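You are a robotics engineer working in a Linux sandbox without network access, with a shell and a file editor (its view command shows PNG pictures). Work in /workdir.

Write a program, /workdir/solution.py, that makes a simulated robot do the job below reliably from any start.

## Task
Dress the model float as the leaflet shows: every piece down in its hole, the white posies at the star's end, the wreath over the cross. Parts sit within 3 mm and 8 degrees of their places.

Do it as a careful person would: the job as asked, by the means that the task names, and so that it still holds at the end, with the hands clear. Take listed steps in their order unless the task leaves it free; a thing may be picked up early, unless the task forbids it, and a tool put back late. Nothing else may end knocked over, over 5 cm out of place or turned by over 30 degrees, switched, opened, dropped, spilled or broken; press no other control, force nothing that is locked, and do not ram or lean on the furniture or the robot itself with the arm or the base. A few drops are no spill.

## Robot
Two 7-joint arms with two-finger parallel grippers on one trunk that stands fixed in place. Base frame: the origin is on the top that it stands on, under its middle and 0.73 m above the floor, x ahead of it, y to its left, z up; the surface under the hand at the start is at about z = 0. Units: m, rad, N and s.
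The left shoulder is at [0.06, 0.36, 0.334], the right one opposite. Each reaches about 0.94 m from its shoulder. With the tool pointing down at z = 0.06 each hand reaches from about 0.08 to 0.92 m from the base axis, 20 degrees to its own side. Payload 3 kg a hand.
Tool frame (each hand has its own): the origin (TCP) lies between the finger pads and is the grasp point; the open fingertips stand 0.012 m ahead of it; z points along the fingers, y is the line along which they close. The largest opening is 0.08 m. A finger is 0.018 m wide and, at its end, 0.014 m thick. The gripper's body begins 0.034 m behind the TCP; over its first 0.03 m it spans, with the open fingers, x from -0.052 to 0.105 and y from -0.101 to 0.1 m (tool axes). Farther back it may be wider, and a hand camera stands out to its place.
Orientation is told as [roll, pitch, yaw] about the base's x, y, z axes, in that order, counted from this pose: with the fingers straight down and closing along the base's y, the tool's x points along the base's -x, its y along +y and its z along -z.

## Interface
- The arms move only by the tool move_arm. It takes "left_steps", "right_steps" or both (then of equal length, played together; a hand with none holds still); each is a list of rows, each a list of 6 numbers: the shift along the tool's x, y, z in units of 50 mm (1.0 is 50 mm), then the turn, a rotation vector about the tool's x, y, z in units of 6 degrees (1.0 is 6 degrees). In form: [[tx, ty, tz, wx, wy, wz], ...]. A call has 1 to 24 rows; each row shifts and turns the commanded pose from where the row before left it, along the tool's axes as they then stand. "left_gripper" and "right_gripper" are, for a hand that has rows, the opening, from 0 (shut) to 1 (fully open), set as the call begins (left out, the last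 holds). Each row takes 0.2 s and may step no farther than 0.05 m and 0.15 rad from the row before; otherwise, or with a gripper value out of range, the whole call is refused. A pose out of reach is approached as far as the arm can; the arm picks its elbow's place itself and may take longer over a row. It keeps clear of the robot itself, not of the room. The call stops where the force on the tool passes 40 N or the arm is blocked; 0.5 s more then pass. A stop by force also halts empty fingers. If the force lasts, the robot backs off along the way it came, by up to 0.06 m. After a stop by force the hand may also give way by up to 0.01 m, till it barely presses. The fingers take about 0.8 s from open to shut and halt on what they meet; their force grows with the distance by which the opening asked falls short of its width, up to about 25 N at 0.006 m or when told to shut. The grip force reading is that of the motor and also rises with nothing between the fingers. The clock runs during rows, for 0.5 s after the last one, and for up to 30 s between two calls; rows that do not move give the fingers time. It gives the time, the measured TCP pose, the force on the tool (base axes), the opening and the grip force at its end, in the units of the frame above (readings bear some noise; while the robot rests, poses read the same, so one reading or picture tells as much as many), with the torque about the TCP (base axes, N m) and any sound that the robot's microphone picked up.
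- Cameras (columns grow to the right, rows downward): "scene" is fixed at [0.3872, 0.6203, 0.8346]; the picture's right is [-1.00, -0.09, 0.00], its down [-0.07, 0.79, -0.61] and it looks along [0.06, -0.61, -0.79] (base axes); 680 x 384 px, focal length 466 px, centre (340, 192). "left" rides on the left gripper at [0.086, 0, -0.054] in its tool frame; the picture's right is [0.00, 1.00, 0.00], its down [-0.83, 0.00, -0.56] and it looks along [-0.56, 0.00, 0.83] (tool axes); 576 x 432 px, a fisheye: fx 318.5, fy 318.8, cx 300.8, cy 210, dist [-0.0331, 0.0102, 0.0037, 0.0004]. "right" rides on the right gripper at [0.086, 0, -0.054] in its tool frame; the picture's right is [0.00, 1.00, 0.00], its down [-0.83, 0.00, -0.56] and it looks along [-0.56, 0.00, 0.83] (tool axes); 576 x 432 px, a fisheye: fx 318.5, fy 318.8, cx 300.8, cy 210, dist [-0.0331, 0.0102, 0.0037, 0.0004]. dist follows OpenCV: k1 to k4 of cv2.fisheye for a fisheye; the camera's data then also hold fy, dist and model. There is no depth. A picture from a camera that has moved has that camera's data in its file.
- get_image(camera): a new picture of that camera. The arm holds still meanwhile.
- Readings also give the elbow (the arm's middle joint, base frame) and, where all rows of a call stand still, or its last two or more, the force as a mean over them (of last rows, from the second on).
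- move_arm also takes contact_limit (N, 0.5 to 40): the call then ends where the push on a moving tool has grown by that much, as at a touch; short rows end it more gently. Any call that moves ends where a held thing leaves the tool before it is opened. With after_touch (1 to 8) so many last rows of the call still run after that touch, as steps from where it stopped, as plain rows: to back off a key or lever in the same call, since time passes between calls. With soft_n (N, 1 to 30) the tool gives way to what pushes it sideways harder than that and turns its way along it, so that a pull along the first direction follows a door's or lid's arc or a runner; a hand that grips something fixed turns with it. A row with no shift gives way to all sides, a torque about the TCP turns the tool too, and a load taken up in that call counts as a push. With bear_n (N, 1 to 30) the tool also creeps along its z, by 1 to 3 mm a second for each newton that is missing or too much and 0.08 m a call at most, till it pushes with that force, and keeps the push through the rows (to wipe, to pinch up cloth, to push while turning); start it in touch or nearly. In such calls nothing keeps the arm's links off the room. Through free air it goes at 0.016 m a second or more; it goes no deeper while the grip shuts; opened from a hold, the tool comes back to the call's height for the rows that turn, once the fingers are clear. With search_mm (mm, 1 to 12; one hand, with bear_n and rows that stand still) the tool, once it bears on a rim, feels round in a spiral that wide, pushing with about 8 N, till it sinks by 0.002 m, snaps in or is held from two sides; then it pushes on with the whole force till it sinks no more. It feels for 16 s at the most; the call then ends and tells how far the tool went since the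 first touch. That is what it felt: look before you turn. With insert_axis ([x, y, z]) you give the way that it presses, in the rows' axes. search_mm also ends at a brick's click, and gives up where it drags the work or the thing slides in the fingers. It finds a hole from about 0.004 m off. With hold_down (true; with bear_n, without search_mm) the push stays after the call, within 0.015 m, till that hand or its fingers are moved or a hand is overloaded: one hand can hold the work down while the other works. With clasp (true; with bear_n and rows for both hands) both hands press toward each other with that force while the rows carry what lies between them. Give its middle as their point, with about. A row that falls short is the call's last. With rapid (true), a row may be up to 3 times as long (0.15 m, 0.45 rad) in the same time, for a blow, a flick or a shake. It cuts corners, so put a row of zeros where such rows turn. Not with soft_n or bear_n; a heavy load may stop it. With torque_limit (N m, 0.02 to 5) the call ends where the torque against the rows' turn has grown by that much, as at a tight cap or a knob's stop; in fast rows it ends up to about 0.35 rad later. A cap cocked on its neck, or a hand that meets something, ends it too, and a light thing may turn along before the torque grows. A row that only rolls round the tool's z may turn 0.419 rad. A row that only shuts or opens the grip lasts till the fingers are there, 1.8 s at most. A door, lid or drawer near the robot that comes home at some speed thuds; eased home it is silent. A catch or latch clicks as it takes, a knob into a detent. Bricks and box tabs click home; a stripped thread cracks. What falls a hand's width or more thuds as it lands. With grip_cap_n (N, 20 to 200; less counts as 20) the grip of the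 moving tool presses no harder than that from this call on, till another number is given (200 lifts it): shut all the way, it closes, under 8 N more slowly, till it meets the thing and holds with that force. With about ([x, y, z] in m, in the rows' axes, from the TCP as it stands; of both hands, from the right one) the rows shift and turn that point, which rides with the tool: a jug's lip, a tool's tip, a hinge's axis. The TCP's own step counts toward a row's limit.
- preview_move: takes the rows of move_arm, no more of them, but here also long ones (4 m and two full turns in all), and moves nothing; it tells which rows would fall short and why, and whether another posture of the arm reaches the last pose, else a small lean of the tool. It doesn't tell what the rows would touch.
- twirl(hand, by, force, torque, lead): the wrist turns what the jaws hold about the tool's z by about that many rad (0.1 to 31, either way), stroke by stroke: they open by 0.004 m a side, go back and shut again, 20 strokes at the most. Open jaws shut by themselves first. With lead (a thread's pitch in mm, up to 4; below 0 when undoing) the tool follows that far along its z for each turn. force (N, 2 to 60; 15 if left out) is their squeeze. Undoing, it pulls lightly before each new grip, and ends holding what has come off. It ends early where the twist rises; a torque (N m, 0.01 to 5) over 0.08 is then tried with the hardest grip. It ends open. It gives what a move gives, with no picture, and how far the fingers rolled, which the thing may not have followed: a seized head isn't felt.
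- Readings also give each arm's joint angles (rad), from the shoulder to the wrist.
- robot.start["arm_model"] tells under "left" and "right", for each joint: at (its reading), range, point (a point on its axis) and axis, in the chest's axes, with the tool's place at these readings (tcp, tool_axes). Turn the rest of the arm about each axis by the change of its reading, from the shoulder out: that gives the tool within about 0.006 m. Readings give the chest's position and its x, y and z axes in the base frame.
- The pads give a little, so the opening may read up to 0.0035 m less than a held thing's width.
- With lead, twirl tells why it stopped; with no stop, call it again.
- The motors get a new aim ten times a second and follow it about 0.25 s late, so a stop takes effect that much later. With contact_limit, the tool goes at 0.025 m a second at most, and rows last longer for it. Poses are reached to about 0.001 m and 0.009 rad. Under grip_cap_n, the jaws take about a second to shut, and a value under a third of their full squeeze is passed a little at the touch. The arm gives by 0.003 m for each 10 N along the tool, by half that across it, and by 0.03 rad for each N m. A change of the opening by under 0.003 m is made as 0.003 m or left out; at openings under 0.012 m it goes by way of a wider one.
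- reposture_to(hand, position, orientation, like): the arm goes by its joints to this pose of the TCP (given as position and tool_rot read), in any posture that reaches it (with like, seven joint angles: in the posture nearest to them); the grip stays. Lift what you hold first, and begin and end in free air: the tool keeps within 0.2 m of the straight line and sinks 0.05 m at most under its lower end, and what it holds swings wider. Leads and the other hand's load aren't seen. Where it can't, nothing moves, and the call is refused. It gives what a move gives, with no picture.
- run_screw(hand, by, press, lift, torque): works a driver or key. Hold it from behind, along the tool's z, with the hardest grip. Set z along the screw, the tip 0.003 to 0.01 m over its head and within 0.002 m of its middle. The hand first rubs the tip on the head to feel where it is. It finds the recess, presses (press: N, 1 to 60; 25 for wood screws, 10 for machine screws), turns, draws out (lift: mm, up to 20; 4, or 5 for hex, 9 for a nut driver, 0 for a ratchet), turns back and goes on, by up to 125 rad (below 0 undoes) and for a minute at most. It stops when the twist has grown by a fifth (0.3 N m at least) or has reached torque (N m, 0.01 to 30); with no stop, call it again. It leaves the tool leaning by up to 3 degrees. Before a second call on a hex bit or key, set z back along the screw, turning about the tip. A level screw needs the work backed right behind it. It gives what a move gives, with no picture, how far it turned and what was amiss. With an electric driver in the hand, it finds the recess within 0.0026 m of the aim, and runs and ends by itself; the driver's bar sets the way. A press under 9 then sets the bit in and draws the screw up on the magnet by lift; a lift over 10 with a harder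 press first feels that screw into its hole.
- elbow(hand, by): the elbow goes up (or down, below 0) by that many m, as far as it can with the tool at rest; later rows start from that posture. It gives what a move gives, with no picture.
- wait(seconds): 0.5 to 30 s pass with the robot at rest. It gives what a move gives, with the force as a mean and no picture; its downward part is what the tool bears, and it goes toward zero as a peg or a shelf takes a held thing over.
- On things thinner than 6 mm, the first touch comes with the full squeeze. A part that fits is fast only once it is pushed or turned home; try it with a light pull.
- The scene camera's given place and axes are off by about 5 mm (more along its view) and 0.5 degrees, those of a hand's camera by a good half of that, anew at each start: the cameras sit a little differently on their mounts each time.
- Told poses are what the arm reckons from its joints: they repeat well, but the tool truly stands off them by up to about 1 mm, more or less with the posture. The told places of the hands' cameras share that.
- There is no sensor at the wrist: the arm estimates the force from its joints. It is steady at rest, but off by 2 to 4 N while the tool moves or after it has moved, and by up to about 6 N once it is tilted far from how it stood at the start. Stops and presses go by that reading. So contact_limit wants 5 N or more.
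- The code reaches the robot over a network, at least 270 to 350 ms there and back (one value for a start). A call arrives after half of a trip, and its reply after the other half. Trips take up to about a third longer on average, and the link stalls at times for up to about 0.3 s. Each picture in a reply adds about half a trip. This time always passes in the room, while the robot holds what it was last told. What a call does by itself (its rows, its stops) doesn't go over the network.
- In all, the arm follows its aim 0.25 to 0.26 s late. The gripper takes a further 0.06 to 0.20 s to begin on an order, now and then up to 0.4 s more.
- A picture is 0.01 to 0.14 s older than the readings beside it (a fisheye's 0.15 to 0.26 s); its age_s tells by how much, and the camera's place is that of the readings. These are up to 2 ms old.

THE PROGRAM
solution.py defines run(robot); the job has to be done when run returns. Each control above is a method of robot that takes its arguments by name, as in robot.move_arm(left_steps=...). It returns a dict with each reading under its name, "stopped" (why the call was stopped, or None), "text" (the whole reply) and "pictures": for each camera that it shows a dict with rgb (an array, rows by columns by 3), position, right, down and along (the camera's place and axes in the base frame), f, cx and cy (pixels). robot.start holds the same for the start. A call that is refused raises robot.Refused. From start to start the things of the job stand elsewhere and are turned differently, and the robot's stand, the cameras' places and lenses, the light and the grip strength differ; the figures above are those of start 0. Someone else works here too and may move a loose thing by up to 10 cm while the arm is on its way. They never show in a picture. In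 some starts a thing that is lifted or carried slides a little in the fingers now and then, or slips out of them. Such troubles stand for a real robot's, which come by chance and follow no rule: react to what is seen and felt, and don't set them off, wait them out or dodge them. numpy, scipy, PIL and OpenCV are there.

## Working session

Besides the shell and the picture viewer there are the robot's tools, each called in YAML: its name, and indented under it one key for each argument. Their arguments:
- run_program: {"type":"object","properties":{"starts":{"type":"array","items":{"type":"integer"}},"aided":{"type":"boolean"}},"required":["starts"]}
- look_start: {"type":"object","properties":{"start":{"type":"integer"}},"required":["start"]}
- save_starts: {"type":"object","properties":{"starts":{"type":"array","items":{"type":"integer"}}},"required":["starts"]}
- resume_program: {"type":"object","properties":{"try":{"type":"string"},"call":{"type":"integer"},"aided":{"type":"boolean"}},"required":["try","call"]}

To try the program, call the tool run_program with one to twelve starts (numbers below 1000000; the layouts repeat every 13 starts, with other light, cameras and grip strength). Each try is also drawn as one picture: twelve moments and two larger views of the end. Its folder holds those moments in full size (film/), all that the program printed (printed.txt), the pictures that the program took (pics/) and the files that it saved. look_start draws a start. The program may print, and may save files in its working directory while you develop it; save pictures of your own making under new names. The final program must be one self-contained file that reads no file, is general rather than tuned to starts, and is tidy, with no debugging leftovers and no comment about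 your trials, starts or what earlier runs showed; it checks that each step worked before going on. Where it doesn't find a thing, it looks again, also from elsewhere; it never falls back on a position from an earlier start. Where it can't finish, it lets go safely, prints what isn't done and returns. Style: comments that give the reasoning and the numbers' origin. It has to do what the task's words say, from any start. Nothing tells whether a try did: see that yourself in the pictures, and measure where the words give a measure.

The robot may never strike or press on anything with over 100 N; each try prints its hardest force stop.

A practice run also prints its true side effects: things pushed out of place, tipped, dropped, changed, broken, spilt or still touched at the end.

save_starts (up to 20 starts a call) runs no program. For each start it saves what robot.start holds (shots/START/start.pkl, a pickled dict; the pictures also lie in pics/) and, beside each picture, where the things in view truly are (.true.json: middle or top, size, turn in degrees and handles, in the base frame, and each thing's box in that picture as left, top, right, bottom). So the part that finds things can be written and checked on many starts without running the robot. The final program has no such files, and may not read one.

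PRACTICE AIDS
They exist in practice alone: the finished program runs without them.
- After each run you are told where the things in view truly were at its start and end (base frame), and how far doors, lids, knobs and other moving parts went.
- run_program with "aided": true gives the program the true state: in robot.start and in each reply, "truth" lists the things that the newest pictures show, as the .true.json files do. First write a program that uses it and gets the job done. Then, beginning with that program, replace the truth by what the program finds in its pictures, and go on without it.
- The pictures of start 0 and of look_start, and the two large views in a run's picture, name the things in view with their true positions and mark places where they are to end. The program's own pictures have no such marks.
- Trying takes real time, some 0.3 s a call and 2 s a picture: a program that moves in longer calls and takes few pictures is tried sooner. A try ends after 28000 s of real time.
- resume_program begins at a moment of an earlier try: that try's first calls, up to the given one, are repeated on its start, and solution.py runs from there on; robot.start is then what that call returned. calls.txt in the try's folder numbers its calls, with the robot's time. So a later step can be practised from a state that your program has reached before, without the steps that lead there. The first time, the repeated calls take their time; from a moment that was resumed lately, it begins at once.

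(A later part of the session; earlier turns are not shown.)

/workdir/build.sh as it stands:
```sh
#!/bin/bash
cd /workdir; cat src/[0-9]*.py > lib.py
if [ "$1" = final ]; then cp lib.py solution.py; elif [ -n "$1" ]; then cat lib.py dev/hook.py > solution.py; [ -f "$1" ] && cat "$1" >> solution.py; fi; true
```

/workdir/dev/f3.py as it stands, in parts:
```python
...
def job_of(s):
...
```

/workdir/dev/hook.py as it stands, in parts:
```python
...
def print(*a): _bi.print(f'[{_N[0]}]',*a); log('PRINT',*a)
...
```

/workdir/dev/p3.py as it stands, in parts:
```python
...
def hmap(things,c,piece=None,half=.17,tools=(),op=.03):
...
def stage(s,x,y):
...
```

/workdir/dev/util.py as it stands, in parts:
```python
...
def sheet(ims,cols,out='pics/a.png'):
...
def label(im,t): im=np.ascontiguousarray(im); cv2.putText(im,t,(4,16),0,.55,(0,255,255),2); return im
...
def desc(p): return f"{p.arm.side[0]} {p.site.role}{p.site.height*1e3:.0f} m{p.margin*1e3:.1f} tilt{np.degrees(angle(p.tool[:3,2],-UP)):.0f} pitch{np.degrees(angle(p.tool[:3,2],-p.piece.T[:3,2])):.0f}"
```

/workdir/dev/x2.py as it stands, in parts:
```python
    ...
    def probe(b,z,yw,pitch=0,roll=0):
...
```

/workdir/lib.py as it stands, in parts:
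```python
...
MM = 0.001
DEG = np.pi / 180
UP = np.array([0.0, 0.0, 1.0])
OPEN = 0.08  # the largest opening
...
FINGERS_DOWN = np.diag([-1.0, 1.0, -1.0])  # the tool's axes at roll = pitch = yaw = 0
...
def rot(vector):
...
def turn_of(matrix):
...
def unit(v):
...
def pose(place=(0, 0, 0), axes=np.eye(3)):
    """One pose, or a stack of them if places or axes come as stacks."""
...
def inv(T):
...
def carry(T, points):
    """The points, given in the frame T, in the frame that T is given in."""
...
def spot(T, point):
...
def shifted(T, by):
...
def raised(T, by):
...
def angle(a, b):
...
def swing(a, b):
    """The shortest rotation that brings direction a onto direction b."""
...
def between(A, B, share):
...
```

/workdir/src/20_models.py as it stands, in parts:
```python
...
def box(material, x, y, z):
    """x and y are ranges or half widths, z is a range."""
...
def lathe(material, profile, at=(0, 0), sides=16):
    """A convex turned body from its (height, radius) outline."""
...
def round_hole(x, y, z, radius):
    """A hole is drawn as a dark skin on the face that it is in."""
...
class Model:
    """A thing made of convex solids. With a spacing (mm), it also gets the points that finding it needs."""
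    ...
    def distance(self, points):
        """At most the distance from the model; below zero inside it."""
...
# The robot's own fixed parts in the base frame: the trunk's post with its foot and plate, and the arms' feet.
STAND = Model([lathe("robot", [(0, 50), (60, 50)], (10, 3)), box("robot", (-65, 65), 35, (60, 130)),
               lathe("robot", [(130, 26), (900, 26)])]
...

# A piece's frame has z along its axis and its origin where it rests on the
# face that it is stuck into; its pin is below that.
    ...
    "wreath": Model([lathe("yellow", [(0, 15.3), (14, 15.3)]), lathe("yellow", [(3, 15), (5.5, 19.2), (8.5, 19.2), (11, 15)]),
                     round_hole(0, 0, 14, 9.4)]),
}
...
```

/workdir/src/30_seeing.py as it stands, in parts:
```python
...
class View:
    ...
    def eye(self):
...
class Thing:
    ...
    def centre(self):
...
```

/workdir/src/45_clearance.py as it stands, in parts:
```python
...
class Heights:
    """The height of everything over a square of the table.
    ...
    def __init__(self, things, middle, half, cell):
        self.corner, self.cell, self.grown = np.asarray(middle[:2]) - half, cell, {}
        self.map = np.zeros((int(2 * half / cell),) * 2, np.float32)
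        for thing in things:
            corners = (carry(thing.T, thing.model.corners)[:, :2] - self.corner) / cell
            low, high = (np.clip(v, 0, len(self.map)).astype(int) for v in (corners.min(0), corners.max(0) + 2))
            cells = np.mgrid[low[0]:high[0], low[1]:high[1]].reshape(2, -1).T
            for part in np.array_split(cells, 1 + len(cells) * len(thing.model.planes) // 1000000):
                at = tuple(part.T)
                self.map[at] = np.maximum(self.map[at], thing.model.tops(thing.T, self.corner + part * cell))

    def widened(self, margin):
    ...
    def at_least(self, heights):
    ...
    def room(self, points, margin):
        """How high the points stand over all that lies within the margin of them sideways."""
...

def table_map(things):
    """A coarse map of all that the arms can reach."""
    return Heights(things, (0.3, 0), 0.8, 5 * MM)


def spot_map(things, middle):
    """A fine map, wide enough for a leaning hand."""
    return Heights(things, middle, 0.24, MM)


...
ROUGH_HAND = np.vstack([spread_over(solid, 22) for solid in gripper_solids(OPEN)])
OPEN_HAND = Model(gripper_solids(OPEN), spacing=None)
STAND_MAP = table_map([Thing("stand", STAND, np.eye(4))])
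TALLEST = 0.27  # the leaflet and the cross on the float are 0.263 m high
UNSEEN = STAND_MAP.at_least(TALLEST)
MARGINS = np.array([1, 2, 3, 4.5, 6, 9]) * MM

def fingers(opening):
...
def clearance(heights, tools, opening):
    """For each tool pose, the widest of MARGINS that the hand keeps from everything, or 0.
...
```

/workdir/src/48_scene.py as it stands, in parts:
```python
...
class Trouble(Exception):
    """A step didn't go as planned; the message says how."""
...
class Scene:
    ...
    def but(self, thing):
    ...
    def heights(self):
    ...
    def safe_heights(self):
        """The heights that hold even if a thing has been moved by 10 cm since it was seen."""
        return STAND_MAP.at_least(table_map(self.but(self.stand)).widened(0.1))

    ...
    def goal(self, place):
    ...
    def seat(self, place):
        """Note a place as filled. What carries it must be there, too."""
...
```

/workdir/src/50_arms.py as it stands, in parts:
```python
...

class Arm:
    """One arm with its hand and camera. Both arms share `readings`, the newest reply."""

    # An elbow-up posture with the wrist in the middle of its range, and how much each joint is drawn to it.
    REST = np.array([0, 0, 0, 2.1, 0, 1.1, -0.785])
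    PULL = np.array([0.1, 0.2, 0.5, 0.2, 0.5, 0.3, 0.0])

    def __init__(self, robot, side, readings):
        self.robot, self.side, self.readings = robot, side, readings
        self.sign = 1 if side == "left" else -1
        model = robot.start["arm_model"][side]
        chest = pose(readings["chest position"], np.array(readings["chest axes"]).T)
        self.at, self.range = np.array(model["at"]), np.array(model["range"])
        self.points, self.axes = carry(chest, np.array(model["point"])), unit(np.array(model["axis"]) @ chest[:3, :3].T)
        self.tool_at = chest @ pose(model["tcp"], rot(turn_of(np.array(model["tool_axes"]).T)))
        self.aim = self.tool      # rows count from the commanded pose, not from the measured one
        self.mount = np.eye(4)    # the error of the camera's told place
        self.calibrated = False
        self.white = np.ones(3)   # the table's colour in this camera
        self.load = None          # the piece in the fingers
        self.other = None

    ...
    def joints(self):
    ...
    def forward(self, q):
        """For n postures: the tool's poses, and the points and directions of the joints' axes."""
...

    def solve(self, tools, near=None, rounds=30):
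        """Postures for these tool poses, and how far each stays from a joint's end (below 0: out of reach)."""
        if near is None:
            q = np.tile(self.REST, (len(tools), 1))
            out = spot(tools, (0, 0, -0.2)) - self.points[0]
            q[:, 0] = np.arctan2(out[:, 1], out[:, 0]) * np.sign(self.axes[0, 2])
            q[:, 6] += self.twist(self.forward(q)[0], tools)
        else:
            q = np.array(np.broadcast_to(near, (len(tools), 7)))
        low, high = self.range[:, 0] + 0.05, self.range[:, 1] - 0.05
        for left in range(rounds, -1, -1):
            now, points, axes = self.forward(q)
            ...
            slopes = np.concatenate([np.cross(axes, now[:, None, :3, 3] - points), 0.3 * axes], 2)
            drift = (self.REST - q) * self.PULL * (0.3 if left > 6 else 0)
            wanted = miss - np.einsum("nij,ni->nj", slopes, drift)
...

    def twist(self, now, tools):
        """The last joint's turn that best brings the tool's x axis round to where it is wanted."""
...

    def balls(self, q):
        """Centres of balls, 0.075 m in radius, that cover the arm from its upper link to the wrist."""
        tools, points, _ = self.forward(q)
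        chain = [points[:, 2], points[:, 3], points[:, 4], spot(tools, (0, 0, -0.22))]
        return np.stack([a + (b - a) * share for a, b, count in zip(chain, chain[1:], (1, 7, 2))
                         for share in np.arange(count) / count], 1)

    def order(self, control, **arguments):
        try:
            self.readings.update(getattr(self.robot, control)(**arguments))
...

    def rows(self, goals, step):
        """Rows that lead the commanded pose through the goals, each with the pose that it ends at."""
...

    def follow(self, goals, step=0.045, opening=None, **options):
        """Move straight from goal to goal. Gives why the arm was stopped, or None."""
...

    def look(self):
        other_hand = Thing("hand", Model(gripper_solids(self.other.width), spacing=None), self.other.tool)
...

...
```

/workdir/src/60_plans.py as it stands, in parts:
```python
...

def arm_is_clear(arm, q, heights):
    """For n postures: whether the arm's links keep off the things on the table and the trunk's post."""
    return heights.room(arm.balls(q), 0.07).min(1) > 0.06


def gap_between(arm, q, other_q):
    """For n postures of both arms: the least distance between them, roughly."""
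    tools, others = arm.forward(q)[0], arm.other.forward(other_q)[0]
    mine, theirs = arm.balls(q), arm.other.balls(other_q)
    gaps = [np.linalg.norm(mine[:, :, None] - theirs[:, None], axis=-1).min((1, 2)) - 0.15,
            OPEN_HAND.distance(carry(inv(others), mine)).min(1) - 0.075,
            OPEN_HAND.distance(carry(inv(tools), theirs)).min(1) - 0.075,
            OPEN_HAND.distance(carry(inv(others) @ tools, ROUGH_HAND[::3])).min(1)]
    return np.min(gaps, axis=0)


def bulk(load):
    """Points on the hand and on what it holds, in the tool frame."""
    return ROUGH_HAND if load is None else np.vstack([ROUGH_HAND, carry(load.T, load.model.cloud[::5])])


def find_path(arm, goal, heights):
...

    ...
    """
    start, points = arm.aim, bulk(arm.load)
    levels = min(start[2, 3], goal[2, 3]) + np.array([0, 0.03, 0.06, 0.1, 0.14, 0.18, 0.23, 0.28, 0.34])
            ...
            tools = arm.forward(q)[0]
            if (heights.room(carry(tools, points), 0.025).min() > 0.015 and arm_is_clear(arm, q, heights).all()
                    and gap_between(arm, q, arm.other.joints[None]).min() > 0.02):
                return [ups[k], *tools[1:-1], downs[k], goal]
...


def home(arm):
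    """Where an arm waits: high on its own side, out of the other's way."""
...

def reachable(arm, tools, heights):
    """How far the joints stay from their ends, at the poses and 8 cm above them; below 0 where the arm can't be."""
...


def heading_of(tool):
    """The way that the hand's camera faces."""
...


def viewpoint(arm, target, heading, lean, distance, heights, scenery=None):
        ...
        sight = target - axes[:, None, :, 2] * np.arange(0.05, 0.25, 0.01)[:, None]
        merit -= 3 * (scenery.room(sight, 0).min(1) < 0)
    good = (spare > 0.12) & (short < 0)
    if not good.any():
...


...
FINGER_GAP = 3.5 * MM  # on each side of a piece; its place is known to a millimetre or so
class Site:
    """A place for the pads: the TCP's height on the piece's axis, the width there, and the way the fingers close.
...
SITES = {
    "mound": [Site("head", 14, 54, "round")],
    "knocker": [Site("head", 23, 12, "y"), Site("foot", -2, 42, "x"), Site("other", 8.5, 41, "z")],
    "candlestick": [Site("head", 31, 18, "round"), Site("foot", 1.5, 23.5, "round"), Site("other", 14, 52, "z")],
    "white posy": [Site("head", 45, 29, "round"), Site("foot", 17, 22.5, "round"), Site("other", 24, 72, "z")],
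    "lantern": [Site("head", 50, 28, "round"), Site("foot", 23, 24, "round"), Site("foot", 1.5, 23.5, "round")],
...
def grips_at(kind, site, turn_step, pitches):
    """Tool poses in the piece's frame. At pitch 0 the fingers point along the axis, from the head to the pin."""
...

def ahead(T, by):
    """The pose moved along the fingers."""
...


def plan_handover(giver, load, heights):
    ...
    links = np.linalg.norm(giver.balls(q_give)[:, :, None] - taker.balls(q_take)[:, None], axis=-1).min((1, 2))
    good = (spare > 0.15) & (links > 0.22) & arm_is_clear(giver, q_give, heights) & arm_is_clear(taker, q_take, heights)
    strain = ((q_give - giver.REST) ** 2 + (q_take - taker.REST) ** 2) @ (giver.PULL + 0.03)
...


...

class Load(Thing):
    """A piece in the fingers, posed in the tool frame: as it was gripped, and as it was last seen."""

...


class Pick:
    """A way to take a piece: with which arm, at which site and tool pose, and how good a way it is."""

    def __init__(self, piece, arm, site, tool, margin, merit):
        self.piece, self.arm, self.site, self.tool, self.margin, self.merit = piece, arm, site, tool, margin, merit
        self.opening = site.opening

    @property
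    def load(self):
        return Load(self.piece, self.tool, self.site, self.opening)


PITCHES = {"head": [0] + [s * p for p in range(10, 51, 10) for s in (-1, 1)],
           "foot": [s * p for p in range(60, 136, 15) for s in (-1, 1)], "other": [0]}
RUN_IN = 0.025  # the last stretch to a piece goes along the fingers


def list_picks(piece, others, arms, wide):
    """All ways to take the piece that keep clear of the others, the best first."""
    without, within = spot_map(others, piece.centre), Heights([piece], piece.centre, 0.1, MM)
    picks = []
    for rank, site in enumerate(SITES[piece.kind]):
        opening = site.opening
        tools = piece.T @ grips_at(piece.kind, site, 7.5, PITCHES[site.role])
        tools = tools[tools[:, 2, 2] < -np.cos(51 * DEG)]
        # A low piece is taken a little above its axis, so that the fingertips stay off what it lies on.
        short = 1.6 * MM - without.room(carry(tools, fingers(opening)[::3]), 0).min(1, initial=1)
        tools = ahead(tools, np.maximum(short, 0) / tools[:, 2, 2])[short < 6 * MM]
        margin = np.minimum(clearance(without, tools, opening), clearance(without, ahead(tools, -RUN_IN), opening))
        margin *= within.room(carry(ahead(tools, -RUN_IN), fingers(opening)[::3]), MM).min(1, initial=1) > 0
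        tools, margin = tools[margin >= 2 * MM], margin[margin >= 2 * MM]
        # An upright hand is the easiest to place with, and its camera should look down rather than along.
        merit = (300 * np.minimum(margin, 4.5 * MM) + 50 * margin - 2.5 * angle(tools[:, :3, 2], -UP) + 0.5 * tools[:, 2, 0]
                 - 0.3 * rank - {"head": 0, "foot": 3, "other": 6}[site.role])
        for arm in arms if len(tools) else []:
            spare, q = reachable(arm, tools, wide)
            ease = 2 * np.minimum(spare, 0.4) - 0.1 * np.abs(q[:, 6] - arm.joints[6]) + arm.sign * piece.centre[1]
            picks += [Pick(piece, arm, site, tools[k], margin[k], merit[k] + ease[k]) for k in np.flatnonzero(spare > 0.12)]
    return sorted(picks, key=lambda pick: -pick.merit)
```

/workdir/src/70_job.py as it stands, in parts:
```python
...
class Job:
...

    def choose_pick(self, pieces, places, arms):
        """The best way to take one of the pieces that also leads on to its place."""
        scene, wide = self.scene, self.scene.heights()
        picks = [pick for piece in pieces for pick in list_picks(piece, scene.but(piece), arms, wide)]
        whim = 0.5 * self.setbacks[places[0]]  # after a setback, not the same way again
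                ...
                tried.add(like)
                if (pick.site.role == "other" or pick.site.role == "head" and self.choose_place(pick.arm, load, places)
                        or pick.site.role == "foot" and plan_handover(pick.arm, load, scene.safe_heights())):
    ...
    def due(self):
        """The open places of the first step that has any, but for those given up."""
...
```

View /workdir/start0/pics/000_scene.png

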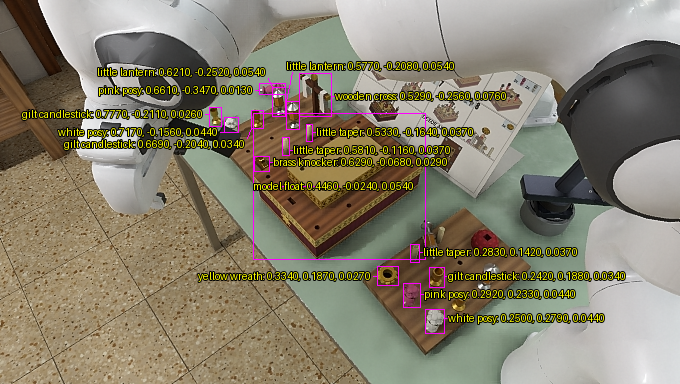

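```bash
cd /workdir && cp -r src /tmp/src_ctx5
python - <<'E'
from dev.sub import *
# ---- clearance
sub('src/45_clearance.py','''def table_map(things):
    """A coarse map of all that the arms can reach."""
    return Heights(things, (0.3, 0), 0.8, 5 * MM)


def spot_map(things, middle):
    """A fine map, wide enough for a leaning hand."""
    return Heights(things, middle, 0.24, MM)
''','''def table_map(things):
    """A coarse map of all that the arms can reach. The robot itself keeps off its stand."""
    return Heights([thing for thing in things if thing.kind != "stand"], (0.3, 0), 0.8, 5 * MM)


def spot_map(things, middle):
    """A fine map, wide enough for a leaning hand."""
    return Heights([KEEP_OUT, *things], middle, 0.24, MM)
''')
cut('src/45_clearance.py','STAND_MAP = ','MARGINS = ','''# The robot's own guard lets no hand into this space round its stand, as preview_move tells.
KEEP_OUT = Thing("guard", Model(STAND_SOLIDS + [lathe("robot", [(0, r), (top, r)], (60, y), 24)
                                                for y in (-360, 360) for r, top in ((105, 153), (68, 390))], spacing=None), np.eye(4))
KEEP_OUT_MAP = table_map([KEEP_OUT])
TALLEST = 0.27  # the leaflet and the cross on the float are 0.263 m high
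UNSEEN = table_map([]).at_least(TALLEST)
''')
cut('src/20_models.py','STAND = Model(','# A piece\'s frame','''STAND_SOLIDS = [lathe("robot", [(0, 50), (60, 50)], (10, 3)), box("robot", (-65, 65), 35, (60, 130)),
                lathe("robot", [(130, 26), (900, 26)])] + [solid for y in (-360, 360) for solid in (
                    box("robot", (-60, 80), (y - 92, y + 92), (0, 25)), box("robot", (-90, 60), (y - 70, y + 70), (25, 110)),
                    lathe("robot", [(0, 73), (30, 73), (140, 58)], (60, y)), lathe("robot", [(140, 58), (390, 58)], (60, y)))]
STAND = Model(STAND_SOLIDS, spacing=None)

''')
sub('src/20_models.py','''                     round_hole(0, 0, 14, 9.4)]),''','''                     round_hole(0, 0, 0, 9.4), round_hole(0, 0, 14, 9.4)]),''')
sub('src/48_scene.py','return STAND_MAP.at_least(table_map(self.but(self.stand)).widened(0.1))','return table_map([]).at_least(self.heights().widened(0.1))')
# ---- arms
f='src/50_arms.py'
sub(f,'''class Arm:
''','''OUT_OF_REACH = "it can't get there from its posture"
LINK = 0.058  # the radius of the arm's links and joints


class Arm:
''')
sub(f,"        self.aim = self.tool      # rows count from the commanded pose, not from the measured one\n","")
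cut(f,'    def solve(self','        low, high','''    def solve(self, tools, near=None, rounds=30, swivel=0.0):
        """Postures for these tool poses, and how far each stays from a joint's end (below 0: out of reach).

        `swivel` is the third joint's wanted reading, which lays the elbow over to one side.
        """
        rest = self.REST + np.eye(7)[2] * swivel
        if near is None:
            q = np.tile(rest, (len(tools), 1))
            q[:, 0] = self.turn_toward(spot(tools, (0, 0, -0.2))) - swivel
            q[:, 6] += self.twist(self.forward(q)[0], tools)
        else:
            q = np.array(np.broadcast_to(near, (len(tools), 7)))
''')
sub(f,'drift = (self.REST - q) * self.PULL','drift = (rest - q) * self.PULL')
sub(f,'''    def twist(self''','''    def turn_toward(self, points):
        """The first joint's reading at which the arm points at these places."""
        out = points - self.points[0]
        return np.arctan2(out[..., 1], out[..., 0]) * np.sign(self.axes[0, 2])

    def twist(self''')
cut(f,'    def balls(self','    def order(','''    def balls(self, q):
        """Centres of balls of radius LINK that cover the arm from the wrist back; the first six are its forearm and wrist."""
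        tools, p, a = self.forward(q)
        p, a = np.swapaxes(p, 0, 1), np.swapaxes(a, 0, 1)
        forearm = [p[4] - a[4] * back + a[5] * side for back, side in ((0, 0), (0, 0.072), (0.08, 0.062), (0.16, 0.03), (0.23, 0), (0.3, 0))]
        knuckles = [p[joint] + a[joint] * side * half for joint, half in ((3, 0.055), (1, 0.07)) for side in (-1, 1)]
        return np.stack([spot(tools, (0, 0, -0.22)), *forearm, *knuckles, *(p[1] + (p[2] - p[1]) * share for share in (0.3, 0.55, 0.8))], 1)

''')
sub(f,'the first six are its forearm and wrist','the first seven lie below the elbow')
cut(f,'    def rows(self','    def look(self','''    def follow(self, goals, step=0.045, opening=None, preview=False, **options):
        """Move straight from goal to goal. Gives why the arm was stopped, or None.

        An arm that falls short strays from its way, so travel is previewed first.
        """
        goals = list(goals)
        if opening is not None:
            options[self.side + "_gripper"] = float(np.clip(opening / OPEN, 0, 1))
        while goals:
            rows, at = [], self.tool  # a call's rows count from where the tool is
            while goals and len(rows) < 24:
                whole = inv(at) @ goals[0]
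                count = int(max(np.linalg.norm(whole[:3, 3]) / step, np.linalg.norm(turn_of(whole[:3, :3])) / 0.14)) + 1
                end = between(at, goals[0], 1 / count) if count > 1 else goals.pop(0)
                change, at = inv(at) @ end, end
                rows.append(np.r_[change[:3, 3] / (50 * MM), turn_of(change[:3, :3]) / (6 * DEG)].tolist())
            steps = {self.side + "_steps": rows}
            if preview and "short by" in self.robot.preview_move(**steps)["text"]:
                return OUT_OF_REACH
            if stopped := self.order("move_arm", **steps, **options):
                return stopped
            if not self.is_at(at, 12 * MM):
                return OUT_OF_REACH
        return None

    def is_at(self, goal, within):
        miss = inv(goal) @ self.tool
        return np.linalg.norm(miss[:3, 3]) < within and np.linalg.norm(turn_of(miss[:3, :3])) < within / 0.12

    def grip(self, opening):
        self.follow([self.tool], opening=opening)

    def feel_to(self, goals, step=0.02):
        """Move through the goals till the hand touches something. 6 N is just over the force reading's drift."""
        self.follow(goals, step, contact_limit=6)
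        return self.is_at(goals[-1], 3 * MM)

    def feel_for_hole(self):
        """Bear on a rim and feel round it in a spiral, straight down whichever way the hand leans."""
        self.order("move_arm", **{self.side + "_steps": [[0] * 6] * 3}, bear_n=8, search_mm=4,
                   insert_axis=(-UP @ self.tool[:3, :3]).tolist())

    def take_posture(self, q):
        """Go by the joints. The way isn't known exactly, so this is for use high above everything."""
        tool = self.forward(q[None])[0][0]
        if stopped := self.order("reposture_to", hand=self.side, position=tool[:3, 3].tolist(), like=q.tolist(),
                                 orientation=Rotation.from_matrix(tool[:3, :3] @ FINGERS_DOWN).as_euler("xyz").tolist()):
            raise Trouble(f"the {self.side} arm was stopped: {stopped}")

''')
# ---- plans
f='src/60_plans.py'
cut(f,'def arm_is_clear','def bulk(','''def arm_is_clear(arm, q, heights):
    """For n postures: whether the forearm keeps off the things on the table, and it and the hand off the stand."""
    balls, hand = arm.balls(q)[:, :7], carry(arm.forward(q)[0], ROUGH_HAND[ROUGH_HAND[:, 2] < -0.1])
    return ((heights.room(balls, LINK + 0.01).min(1) > LINK) & (KEEP_OUT_MAP.room(balls, LINK - 0.015).min(1) > 0.04)
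            & (KEEP_OUT_MAP.room(hand, 0).min(1) > 0))


def gap_between(arm, q, other_q):
    """For n postures of both arms: the least distance between them, roughly."""
    tools, others = arm.forward(q)[0], arm.other.forward(other_q)[0]
    mine, theirs = arm.balls(q), arm.other.balls(other_q)
    gaps = [np.linalg.norm(mine[:, :, None] - theirs[:, None], axis=-1).min((1, 2)) - 2 * LINK,
            OPEN_HAND.distance(carry(inv(others), mine)).min(1) - LINK,
            OPEN_HAND.distance(carry(inv(tools), theirs)).min(1) - LINK,
            OPEN_HAND.distance(carry(inv(others) @ tools, ROUGH_HAND[::3])).min(1)]
    return np.min(gaps, axis=0)


''')
sub(f,'start, points = arm.aim, bulk(arm.load)','start, points = arm.tool, bulk(arm.load)')
sub(f,'''            if (heights.room(carry(tools, points), 0.025).min() > 0.015 and arm_is_clear(arm, q, heights).all()
                    and gap_between(arm, q, arm.other.joints[None]).min() > 0.02):''','''            swept = carry(tools, points)
            # The arm lags by a quarter second, which cuts 2 cm off the corners.
            if (heights.room(swept, 0.025).min() > 0.015 and KEEP_OUT_MAP.room(swept, 0).min() > 0
                    and arm_is_clear(arm, q, heights).all() and gap_between(arm, q, arm.other.joints[None]).min() > 0.01):''')
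cut(f,'def reachable(','def heading_of','''def waiting_posture(arm, work):
    """The posture at home while the other arm works at a spot.

    Near this arm's foot, its wide shoulder is turned out of the way: with the upper
    arm upright, the third joint undoes the first one's turn.
    """
    if np.linalg.norm((work - arm.points[0])[:2]) > 0.3:
        return arm.solve(home(arm)[None])[0][0]
    turn = arm.turn_toward(work)
    return np.array([turn, 0, arm.turn_toward(home(arm)[:3, 3]) - turn, 1.9, 0, 1.25, arm.REST[6]])


def reachable(arm, tools, heights):
    """How far the joints stay from their ends, at the poses and 8 cm above them (below 0: the arm can't be there), and the postures."""
    spares, postures = np.full(len(tools), -1.0), np.zeros((len(tools), 7))
    waiting, open_ = waiting_posture(arm.other, tools[0, :3, 3])[None], np.arange(len(tools))
    for swivel in (0, -0.7, 0.7):
        q, spare = arm.solve(tools[open_], swivel=swivel)
        spare = np.minimum(spare, arm.solve(raised(tools[open_], 0.08), q, 6)[1]) - 0.05 * abs(swivel)
        clear = arm_is_clear(arm, q, heights) & (gap_between(arm, q, waiting) > 0.01)
        spares[open_], postures[open_] = np.where(clear, spare, -1.0), q
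        open_ = open_[(spare > 0) & ~clear]  # laying the elbow over may take the forearm past the trunk's post
        if not len(open_):
            break
    return spares, postures


''')
sub(f,'''    good = (spare > 0.12) & (short < 0)''','''    good = (spare > 0.12) & (short < 0) & (KEEP_OUT_MAP.room(carry(tools, bulk(arm.load)), 0.02).min(1) > 0)''')
sub(f,"merit -= 3 * (scenery.room(sight, 0).min(1) < 0)","merit -= 3 * (np.minimum(scenery.room(sight, 0), KEEP_OUT_MAP.room(sight, 0)).min(1) < 0)")
sub(f,'good = (spare > 0.15) & (links > 0.22)','good = (spare > 0.15) & (links > 2 * LINK + 0.05)')
cut(f,'class Load(Thing)','class Pick:','''def squareness(site, piece_axes, tool_axes):
    """The direction in the piece that the fingers should close along, of those that the site allows the nearest."""
    closing = tool_axes[..., :, 1]
    axis = piece_axes[:, "xyz".find(site.across)]  # "round" gives the last, z
    along = (closing @ axis)[..., None]
    return unit(closing - along * axis if site.across == "round" else along * axis)


def askew_grips(piece, site):
    """Tool poses whose fingers close up to 42 degrees off square, grouped by the opening that they need.

    The piece turns square as they shut. Such grips fit into corners where the hand can't line up with it.
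    """
    skew = angle(squareness(site, piece.T[:3, :3], LEANING), LEANING[:, :, 1])
    tools = pose(spot(piece.T, UP * site.height), LEANING[skew < 42 * DEG])
    points = carry(inv(tools) @ piece.T, piece.model.cloud)
    between_fingers = (np.abs(points[..., 0]) < 11.5 * MM) & (points[..., 2] < 14 * MM)
    openings = np.ceil(((np.abs(points[..., 1]) * between_fingers).max(1) + FINGER_GAP) / (2 * MM)) * 4 * MM
    off_palm = ((points[..., 2] > -32 * MM) | (np.abs(points[..., 0]) > 56 * MM)).all(1)
    return [(opening, tools[off_palm & (openings == opening)]) for opening in np.unique(openings) if opening < OPEN + MM]


class Load(Thing):
    """A piece in the fingers, posed in the tool frame: as it was gripped, and as it was last seen."""

    def __init__(self, piece, tool, site, opening):
        super().__init__(piece.kind, piece.model, inv(tool) @ piece.T)
        # The pads turn it square and centre it.
        self.untouched, middle = self.T, spot(self.T, UP * site.height)
        square = swing(squareness(site, self.T[:3, :3], np.eye(3)), np.eye(3)[1])
        self.T = self.gripped = pose(middle * (1, 0, 1), square) @ shifted(self.T, -middle)
        self.opening, self.support = opening, 1.0


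''')
cut(f,'class Pick:',None,'''class Pick:
    """A way to take a piece: with which arm, at which site, tool pose and opening, and how good a way it is."""

    def __init__(self, piece, arm, site, tool, opening, margin, merit):
        self.piece, self.arm, self.site, self.tool = piece, arm, site, tool
        self.opening, self.margin, self.merit = opening, margin, merit

    @property
    def load(self):
        return Load(self.piece, self.tool, self.site, self.opening)


PITCHES = {"head": [0] + [s * p for p in range(10, 51, 10) for s in (-1, 1)],
           "foot": [s * p for p in range(60, 181, 15) for s in (-1, 1)], "other": [0]}
RUN_IN = 0.025  # the last stretch to a piece goes along the fingers


def list_picks(piece, others, arms, wide, askew=False):
    """All ways to take the piece that keep clear of the others."""
    without, within = spot_map(others, piece.centre), Heights([piece], piece.centre, 0.1, MM)
    picks = []
    for rank, site in enumerate(SITES[piece.kind]):
        square = [(site.opening, piece.T @ grips_at(piece.kind, site, 7.5, PITCHES[site.role]))]
        for opening, tools in askew_grips(piece, site) if askew else square:
            tools = tools[tools[:, 2, 2] < -np.cos(51 * DEG)]
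            # A low piece is taken a little above its axis, so that the fingertips stay off what it lies on.
            short = 1.6 * MM - without.room(carry(tools, fingers(opening)[::3]), 0).min(1, initial=1)
            tools = ahead(tools, np.maximum(short, 0) / tools[:, 2, 2])[short < (8 if askew else 6) * MM]
            margin = np.minimum(clearance(without, tools, opening), clearance(without, ahead(tools, -RUN_IN), opening))
            margin *= within.room(carry(ahead(tools, -RUN_IN), fingers(opening)[::3]), MM).min(1, initial=1) > 0
            tools, margin = tools[margin >= 2 * MM], margin[margin >= 2 * MM]
            # An upright hand is the easiest to place with, and its camera should look down rather than along.
            skew = angle(squareness(site, piece.T[:3, :3], tools[:, :3, :3]), tools[:, :3, 1])
            merit = (300 * np.minimum(margin, 4.5 * MM) + 50 * margin - 2.5 * angle(tools[:, :3, 2], -UP) + 0.5 * tools[:, 2, 0]
                     - 6 * skew - 0.3 * rank - {"head": 0, "foot": 3, "other": 6}[site.role] * (0.2 if askew else 1))
            best = np.argsort(-merit)[:200]
            tools, margin, merit = tools[best], margin[best], merit[best]
            for arm in arms if len(tools) else []:
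                spare, q = reachable(arm, tools, wide)
                ease = 2 * np.minimum(spare, 0.4) - 0.1 * np.abs(q[:, 6] - arm.joints[6]) + arm.sign * piece.centre[1]
                picks += [Pick(piece, arm, site, tools[k], opening, margin[k], merit[k] + ease[k]) for k in np.flatnonzero(spare > 0.12)]
    return picks
''')
sub(f,'''def ahead(T, by):''','''# The hand's axes for every lean up to 50 degrees, in steps of about 10, and every heading in steps of 7.5.
LEANING = np.concatenate([rot(lean * np.array([np.cos(way), np.sin(way), 0])) @ rot(np.outer(np.arange(48) * 7.5 * DEG, UP)) @ FINGERS_DOWN
                          for lean in np.arange(0, 51, 10) * DEG
                          for way in np.linspace(0, 2 * np.pi, 1 + int(30 * np.sin(lean)), endpoint=False)])


def ahead(T, by):''')
f='src/70_job.py'
sub(f,'''    def choose_pick(self, pieces, places, arms):''','''    def choose_pick(self, pieces, places, arms, askew=False):''')
sub(f,'list_picks(piece, scene.but(piece), arms, wide)]','list_picks(piece, scene.but(piece), arms, wide, askew)]')
sub(f,'if (pick.site.role == "other" or','if (askew or pick.site.role == "other" or')
E
cat > dev/p1.py <<'E'
# planning-level feasibility over the saved scenes
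from dev.f3 import *
if __name__=='__main__':
  for s in list(map(int,sys.argv[1:])) or STARTS:
    J=job_of(s); S=J.scene; t0=time.process_time()
    while places:=J.due():
        cands=[p for p in S.loose if any(p.kind==q.kind for q in places)]
        if not cands: print(s,'missing',places[0].kind); S.seat(places[0]); continue
        k=J.choose_pick(cands,places,J.arms); ask=''
        if not k: k=J.choose_pick(cands,places,J.arms,True); ask='ASKEW'
        p=k.piece if k else cands[0]; tilt=np.degrees(angle(p.T[:3,2],UP))
        if not k or ask or k.margin<.003 or k.site.role=='other': print(s,p.kind,(p.centre*1e3).round(),'tilt %.0f'%tilt,ask,desc(k)+' sk%.0f op%.0f'%(angle(squareness(k.site,p.T[:3,:3],k.tool[:3,:3]),k.tool[:3,1])/DEG,k.opening*1e3) if k else 'NONE',flush=True)
        S.loose.remove(p); S.seat([q for q in places if q.kind==p.kind][0])
    print('   t',round(time.process_time()-t0))
E
./build.sh; export OMP_NUM_THREADS=1 OPENBLAS_NUM_THREADS=1
(python -m dev.p1 0 1 2 3 4 5 6 > /tmp/a.txt 2>&1 & python -m dev.p1 7 8 22 10 11 12 > /tmp/b.txt 2>&1; wait); cat /tmp/a.txt /tmp/b.txt
```

```text
   t 63
1 white posy [ 685. -254.   12.] tilt 85 ASKEW r other24 m9.0 tilt0 pitch85 sk21 op76
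   t 54
2 candlestick [151. 276.  11.] tilt 94 ASKEW NONE
2 lantern [113. 218.  13.] tilt 99 ASKEW NONE
   t 58
3 lantern [211. 322.  12.] tilt 91 ASKEW r foot23 m6.0 tilt10 pitch96 sk38 op56
   t 54
4 lantern [ 453. -159.   46.] tilt 30 ASKEW NONE
   t 52
5 knocker [547. -67.   9.] tilt 97 ASKEW NONE
   t 56
6 knocker [575. -25.   9.] tilt 97 ASKEW r foot-2 m9.0 tilt20 pitch117 sk10 op52
6 pink posy [ 703. -238.   12.] tilt 85 ASKEW r head45 m6.0 tilt50 pitch37 sk5 op36
6 white posy [299.  72.  27.] tilt 48 ASKEW NONE
6 missing lantern
   t 53
7 candlestick [186. 272.  26.] tilt 0 ASKEW r head31 m4.5 tilt30 pitch30 sk28 op40
7 white posy [ 730. -215.   12.] tilt 85  r other24 m9.0 tilt6 pitch90 sk0 op79
   t 63
8 mound [ 55. 168.  22.] tilt 34 ASKEW r head14 m9.0 tilt20 pitch54 sk9 op64
8 knocker [555. -54.   9.] tilt 97 ASKEW NONE
   t 58
22 candlestick [131. 263.  11.] tilt 94 ASKEW NONE
22 lantern [120. 205.  12.] tilt 99 ASKEW NONE
   t 54
10 pink posy [ 676. -269.   12.] tilt 85  r other24 m6.0 tilt6 pitch90 sk0 op79
10 lantern [ 460. -163.   51.] tilt 25  r head50 m2.0 tilt10 pitch30 sk0 op35
10 lantern [127. 221.  13.] tilt 92 ASKEW NONE
   t 50
11 knocker [708. -35.   9.] tilt 97 ASKEW r foot-2 m4.5 tilt10 pitch88 sk1 op52
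11 candlestick [145. 264.  11.] tilt 94 ASKEW r foot2 m2.0 tilt20 pitch109 sk25 op32
   t 56
12 knocker [743. -84.   9.] tilt 97 ASKEW r other8 m4.5 tilt0 pitch97 sk8 op52
12 candlestick [ 57. 184.  11.] tilt 94 ASKEW r head31 m6.0 tilt10 pitch102 sk0 op28
12 candlestick [171. 293.  11.] tilt 94 ASKEW r foot2 m4.5 tilt20 pitch114 sk9 op32
12 lantern [121. 203.  13.] tilt 88 ASKEW NONE
   t 49
```

```bash
cd /workdir && export OMP_NUM_THREADS=1 OPENBLAS_NUM_THREADS=1 && cat > dev/p6.py <<'E'
from dev.p3 import *
HARD=[(2,151,276),(2,113,218),(22,131,263),(22,120,205),(10,127,221),(12,121,203),(4,453,-159),(5,547,-67),(8,555,-54),(6,299,72),(7,186,272),(11,145,264)]
if __name__=='__main__':
    ims=[]
    for c in HARD:
        J,p=stage(*c); ims.append(label(cv2.resize(hmap([KEEP_OUT]+J.scene.things,p.centre,p,half=.17),None,fx=1.15,fy=1.15),f'{c[0]} {p.kind}'))
    sheet(ims,4)
E
python -m dev.p6
```

```text
(no output)
```

View /workdir/pics/a.png

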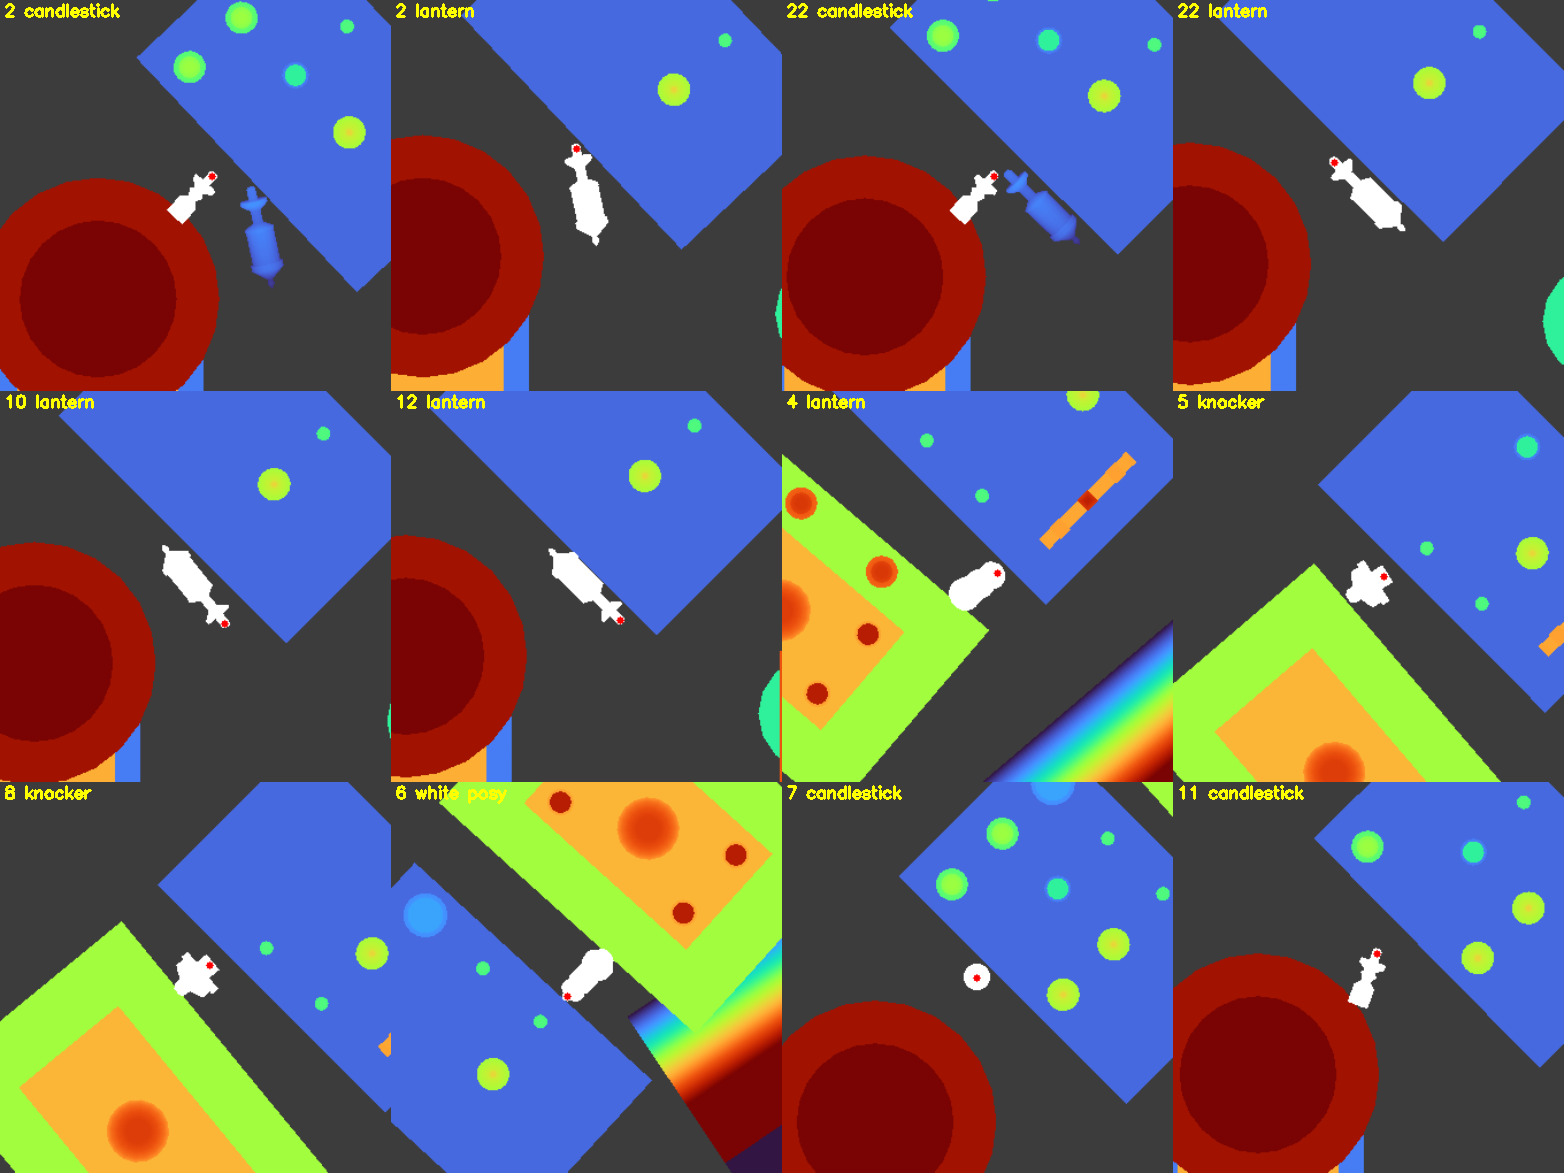

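```bash
cd /workdir && export OMP_NUM_THREADS=1 OPENBLAS_NUM_THREADS=1 && python - <<'E'
from dev.sub import *
sub('src/60_plans.py','Site("foot", 1.5, 23.5, "round"), Site("other", 14, 52, "z")]','Site("foot", 1.5, 23.5, "round"), Site("foot", -4, 23.5, "round"),\n                    Site("other", 14, 52, "z")]')
E
./build.sh; cat > dev/p7.py <<'E'
from dev.p6 import *
def best(J,p,others):
    wide=table_map(others+[p]); t=''
    for ask in (False,True):
        P=list_picks(p,others,J.arms,wide,ask)
        if P:
            k=max(P,key=lambda k:k.merit); return ('A ' if ask else 'D ')+desc(k)+' sk%.0f n%d'%(angle(squareness(k.site,p.T[:3,:3],k.tool[:3,:3]),k.tool[:3,1])/DEG,len(P))
    return None
if __name__=='__main__':
  for c in HARD[int(sys.argv[1])::2]:
    J,p=stage(*c); S=J.scene; t0=time.process_time()
    r=best(J,p,S.but(p)); print(c,p.kind,'now',r,'%.1fs'%(time.process_time()-t0))
    if r: continue
    r=best(J,p,S.fixtures+list(S.seated.values())); print('   no loose:',r)
    if r:
        for b in S.loose:
            if b is not p and np.linalg.norm((b.centre-p.centre)[:2])<.16:
                if r:=best(J,p,[t for t in S.but(p) if t is not b]): print('   without',b.kind,(b.centre*1e3).round(),r)
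    J0=job_of(c[0]); p0=min(J0.scene.loose,key=lambda t:np.linalg.norm(t.centre-p.centre)); print('   at start:',best(J0,p0,J0.scene.but(p0)),flush=True)
E
(python -m dev.p7 0 > /tmp/a.txt 2>&1 & python -m dev.p7 1 > /tmp/b.txt 2>&1; wait); cat /tmp/a.txt /tmp/b.txt
python - <<'E'
import pickle
for o in pickle.load(open('/workdir/runs/014_start12/probe.pkl','rb')):
    if o[3] or o[4]: print(o[:5],o[5] and round(o[5]*1e3),end='; ')
E
```

```text
(2, 151, 276) candlestick now None 1.6s
   no loose: A r foot-4 m4.5 tilt20 pitch113 sk4 n5
   without candlestick [255. 188.  34.] A r foot-4 m2.0 tilt20 pitch113 sk6 n1
   at start: None
(22, 131, 263) candlestick now None 1.6s
   no loose: None
   at start: None
(10, 127, 221) lantern now None 1.6s
   no loose: None
   at start: None
(4, 453, -159) lantern now A r head50 m2.0 tilt10 pitch39 sk16 n2 1.2s
(8, 555, -54) knocker now None 0.9s
   no loose: A r foot-2 m6.0 tilt30 pitch127 sk6 n2
   at start: None
(7, 186, 272) candlestick now A r head31 m4.5 tilt30 pitch30 sk28 n1 1.6s
(2, 113, 218) lantern now None 1.5s
   no loose: None
   at start: None
(22, 120, 205) lantern now None 1.7s
   no loose: None
   at start: None
(12, 121, 203) lantern now None 1.6s
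   no loose: None
   at start: None
(5, 547, -67) knocker now None 0.8s
   no loose: A r foot-2 m3.0 tilt20 pitch117 sk5 n3
   without taper [ 580. -118.   36.] A r foot-2 m3.0 tilt20 pitch117 sk5 n1
   at start: None
(6, 299, 72) white posy now None 1.5s
   no loose: D r foot17 m4.5 tilt28 pitch75 sk0 n3
   without taper [260. 112.  36.] D r foot17 m3.0 tilt31 pitch75 sk0 n1
   at start: None
(11, 145, 264) candlestick now None 1.5s
   no loose: A r foot-4 m3.0 tilt20 pitch114 sk5 n10
   without lantern [161. 169.  54.] A r foot-4 m3.0 tilt20 pitch114 sk5 n3
   without candlestick [254. 173.  34.] A r foot2 m2.0 tilt20 pitch109 sk25 n1
   at start: None
(-45, 0.014, 0, 15, 0) 143; (-45, 0.014, 0, 30, 0) 128; (-45, 0.014, 0, 45, 0) 110; (-45, 0.014, 0, 60, 0) 93; (-45, 0.05, 0, 85, 0) 110; (-45, 0.014, 180, 15, 0) 192; (-45, 0.014, 180, 30, 0) 166; (-45, 0.014, 180, 45, 0) 139; (-45, 0.014, 180, 60, 0) 112; (-45, 0.05, 180, 85, 0) 110; (-45, 0.014, 90, 15, 0) 191; (-45, 0.014, 90, 30, 0) 171; (-45, 0.014, 90, 45, 0) 153; (-45, 0.014, 90, 60, 0) 143; (-45, 0.05, 90, 85, 0) None; (-45, 0.014, -90, 15, 0) 190; (-45, 0.014, -90, 30, 0) 171; (-45, 0.014, -90, 45, 0) 153; (-45, 0.014, -90, 60, 0) 143; (-45, 0.05, -90, 85, 0) 122; (-45, 0.014, 45, 15, 0) 155; (-45, 0.014, 45, 30, 0) 141; (-45, 0.014, 45, 45, 0) 140; (-45, 0.014, 45, 60, 0) 133; (-45, 0.05, 45, 85, 0) 119; (-45, 0.014, 135, 15, 0) 163; (-45, 0.014, 135, 30, 0) 141; (-45, 0.014, 135, 45, 0) 140; (-45, 0.014, 135, 60, 0) 133; (-45, 0.05, 135, 85, 0) 119; (-45, 0.014, 0, 10, -40) 148; (-45, 0.014, 0, 10, -20) 148; (-45, 0.014, 0, 10, 20) 148; (-45, 0.014, 0, 10, 40) 148; (-45, 0.014, 180, 45, 0) 140; (-45, 0.014, 180, 60, 0) 112; (-45, 0.05, 180, 85, 0) 119; 
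```

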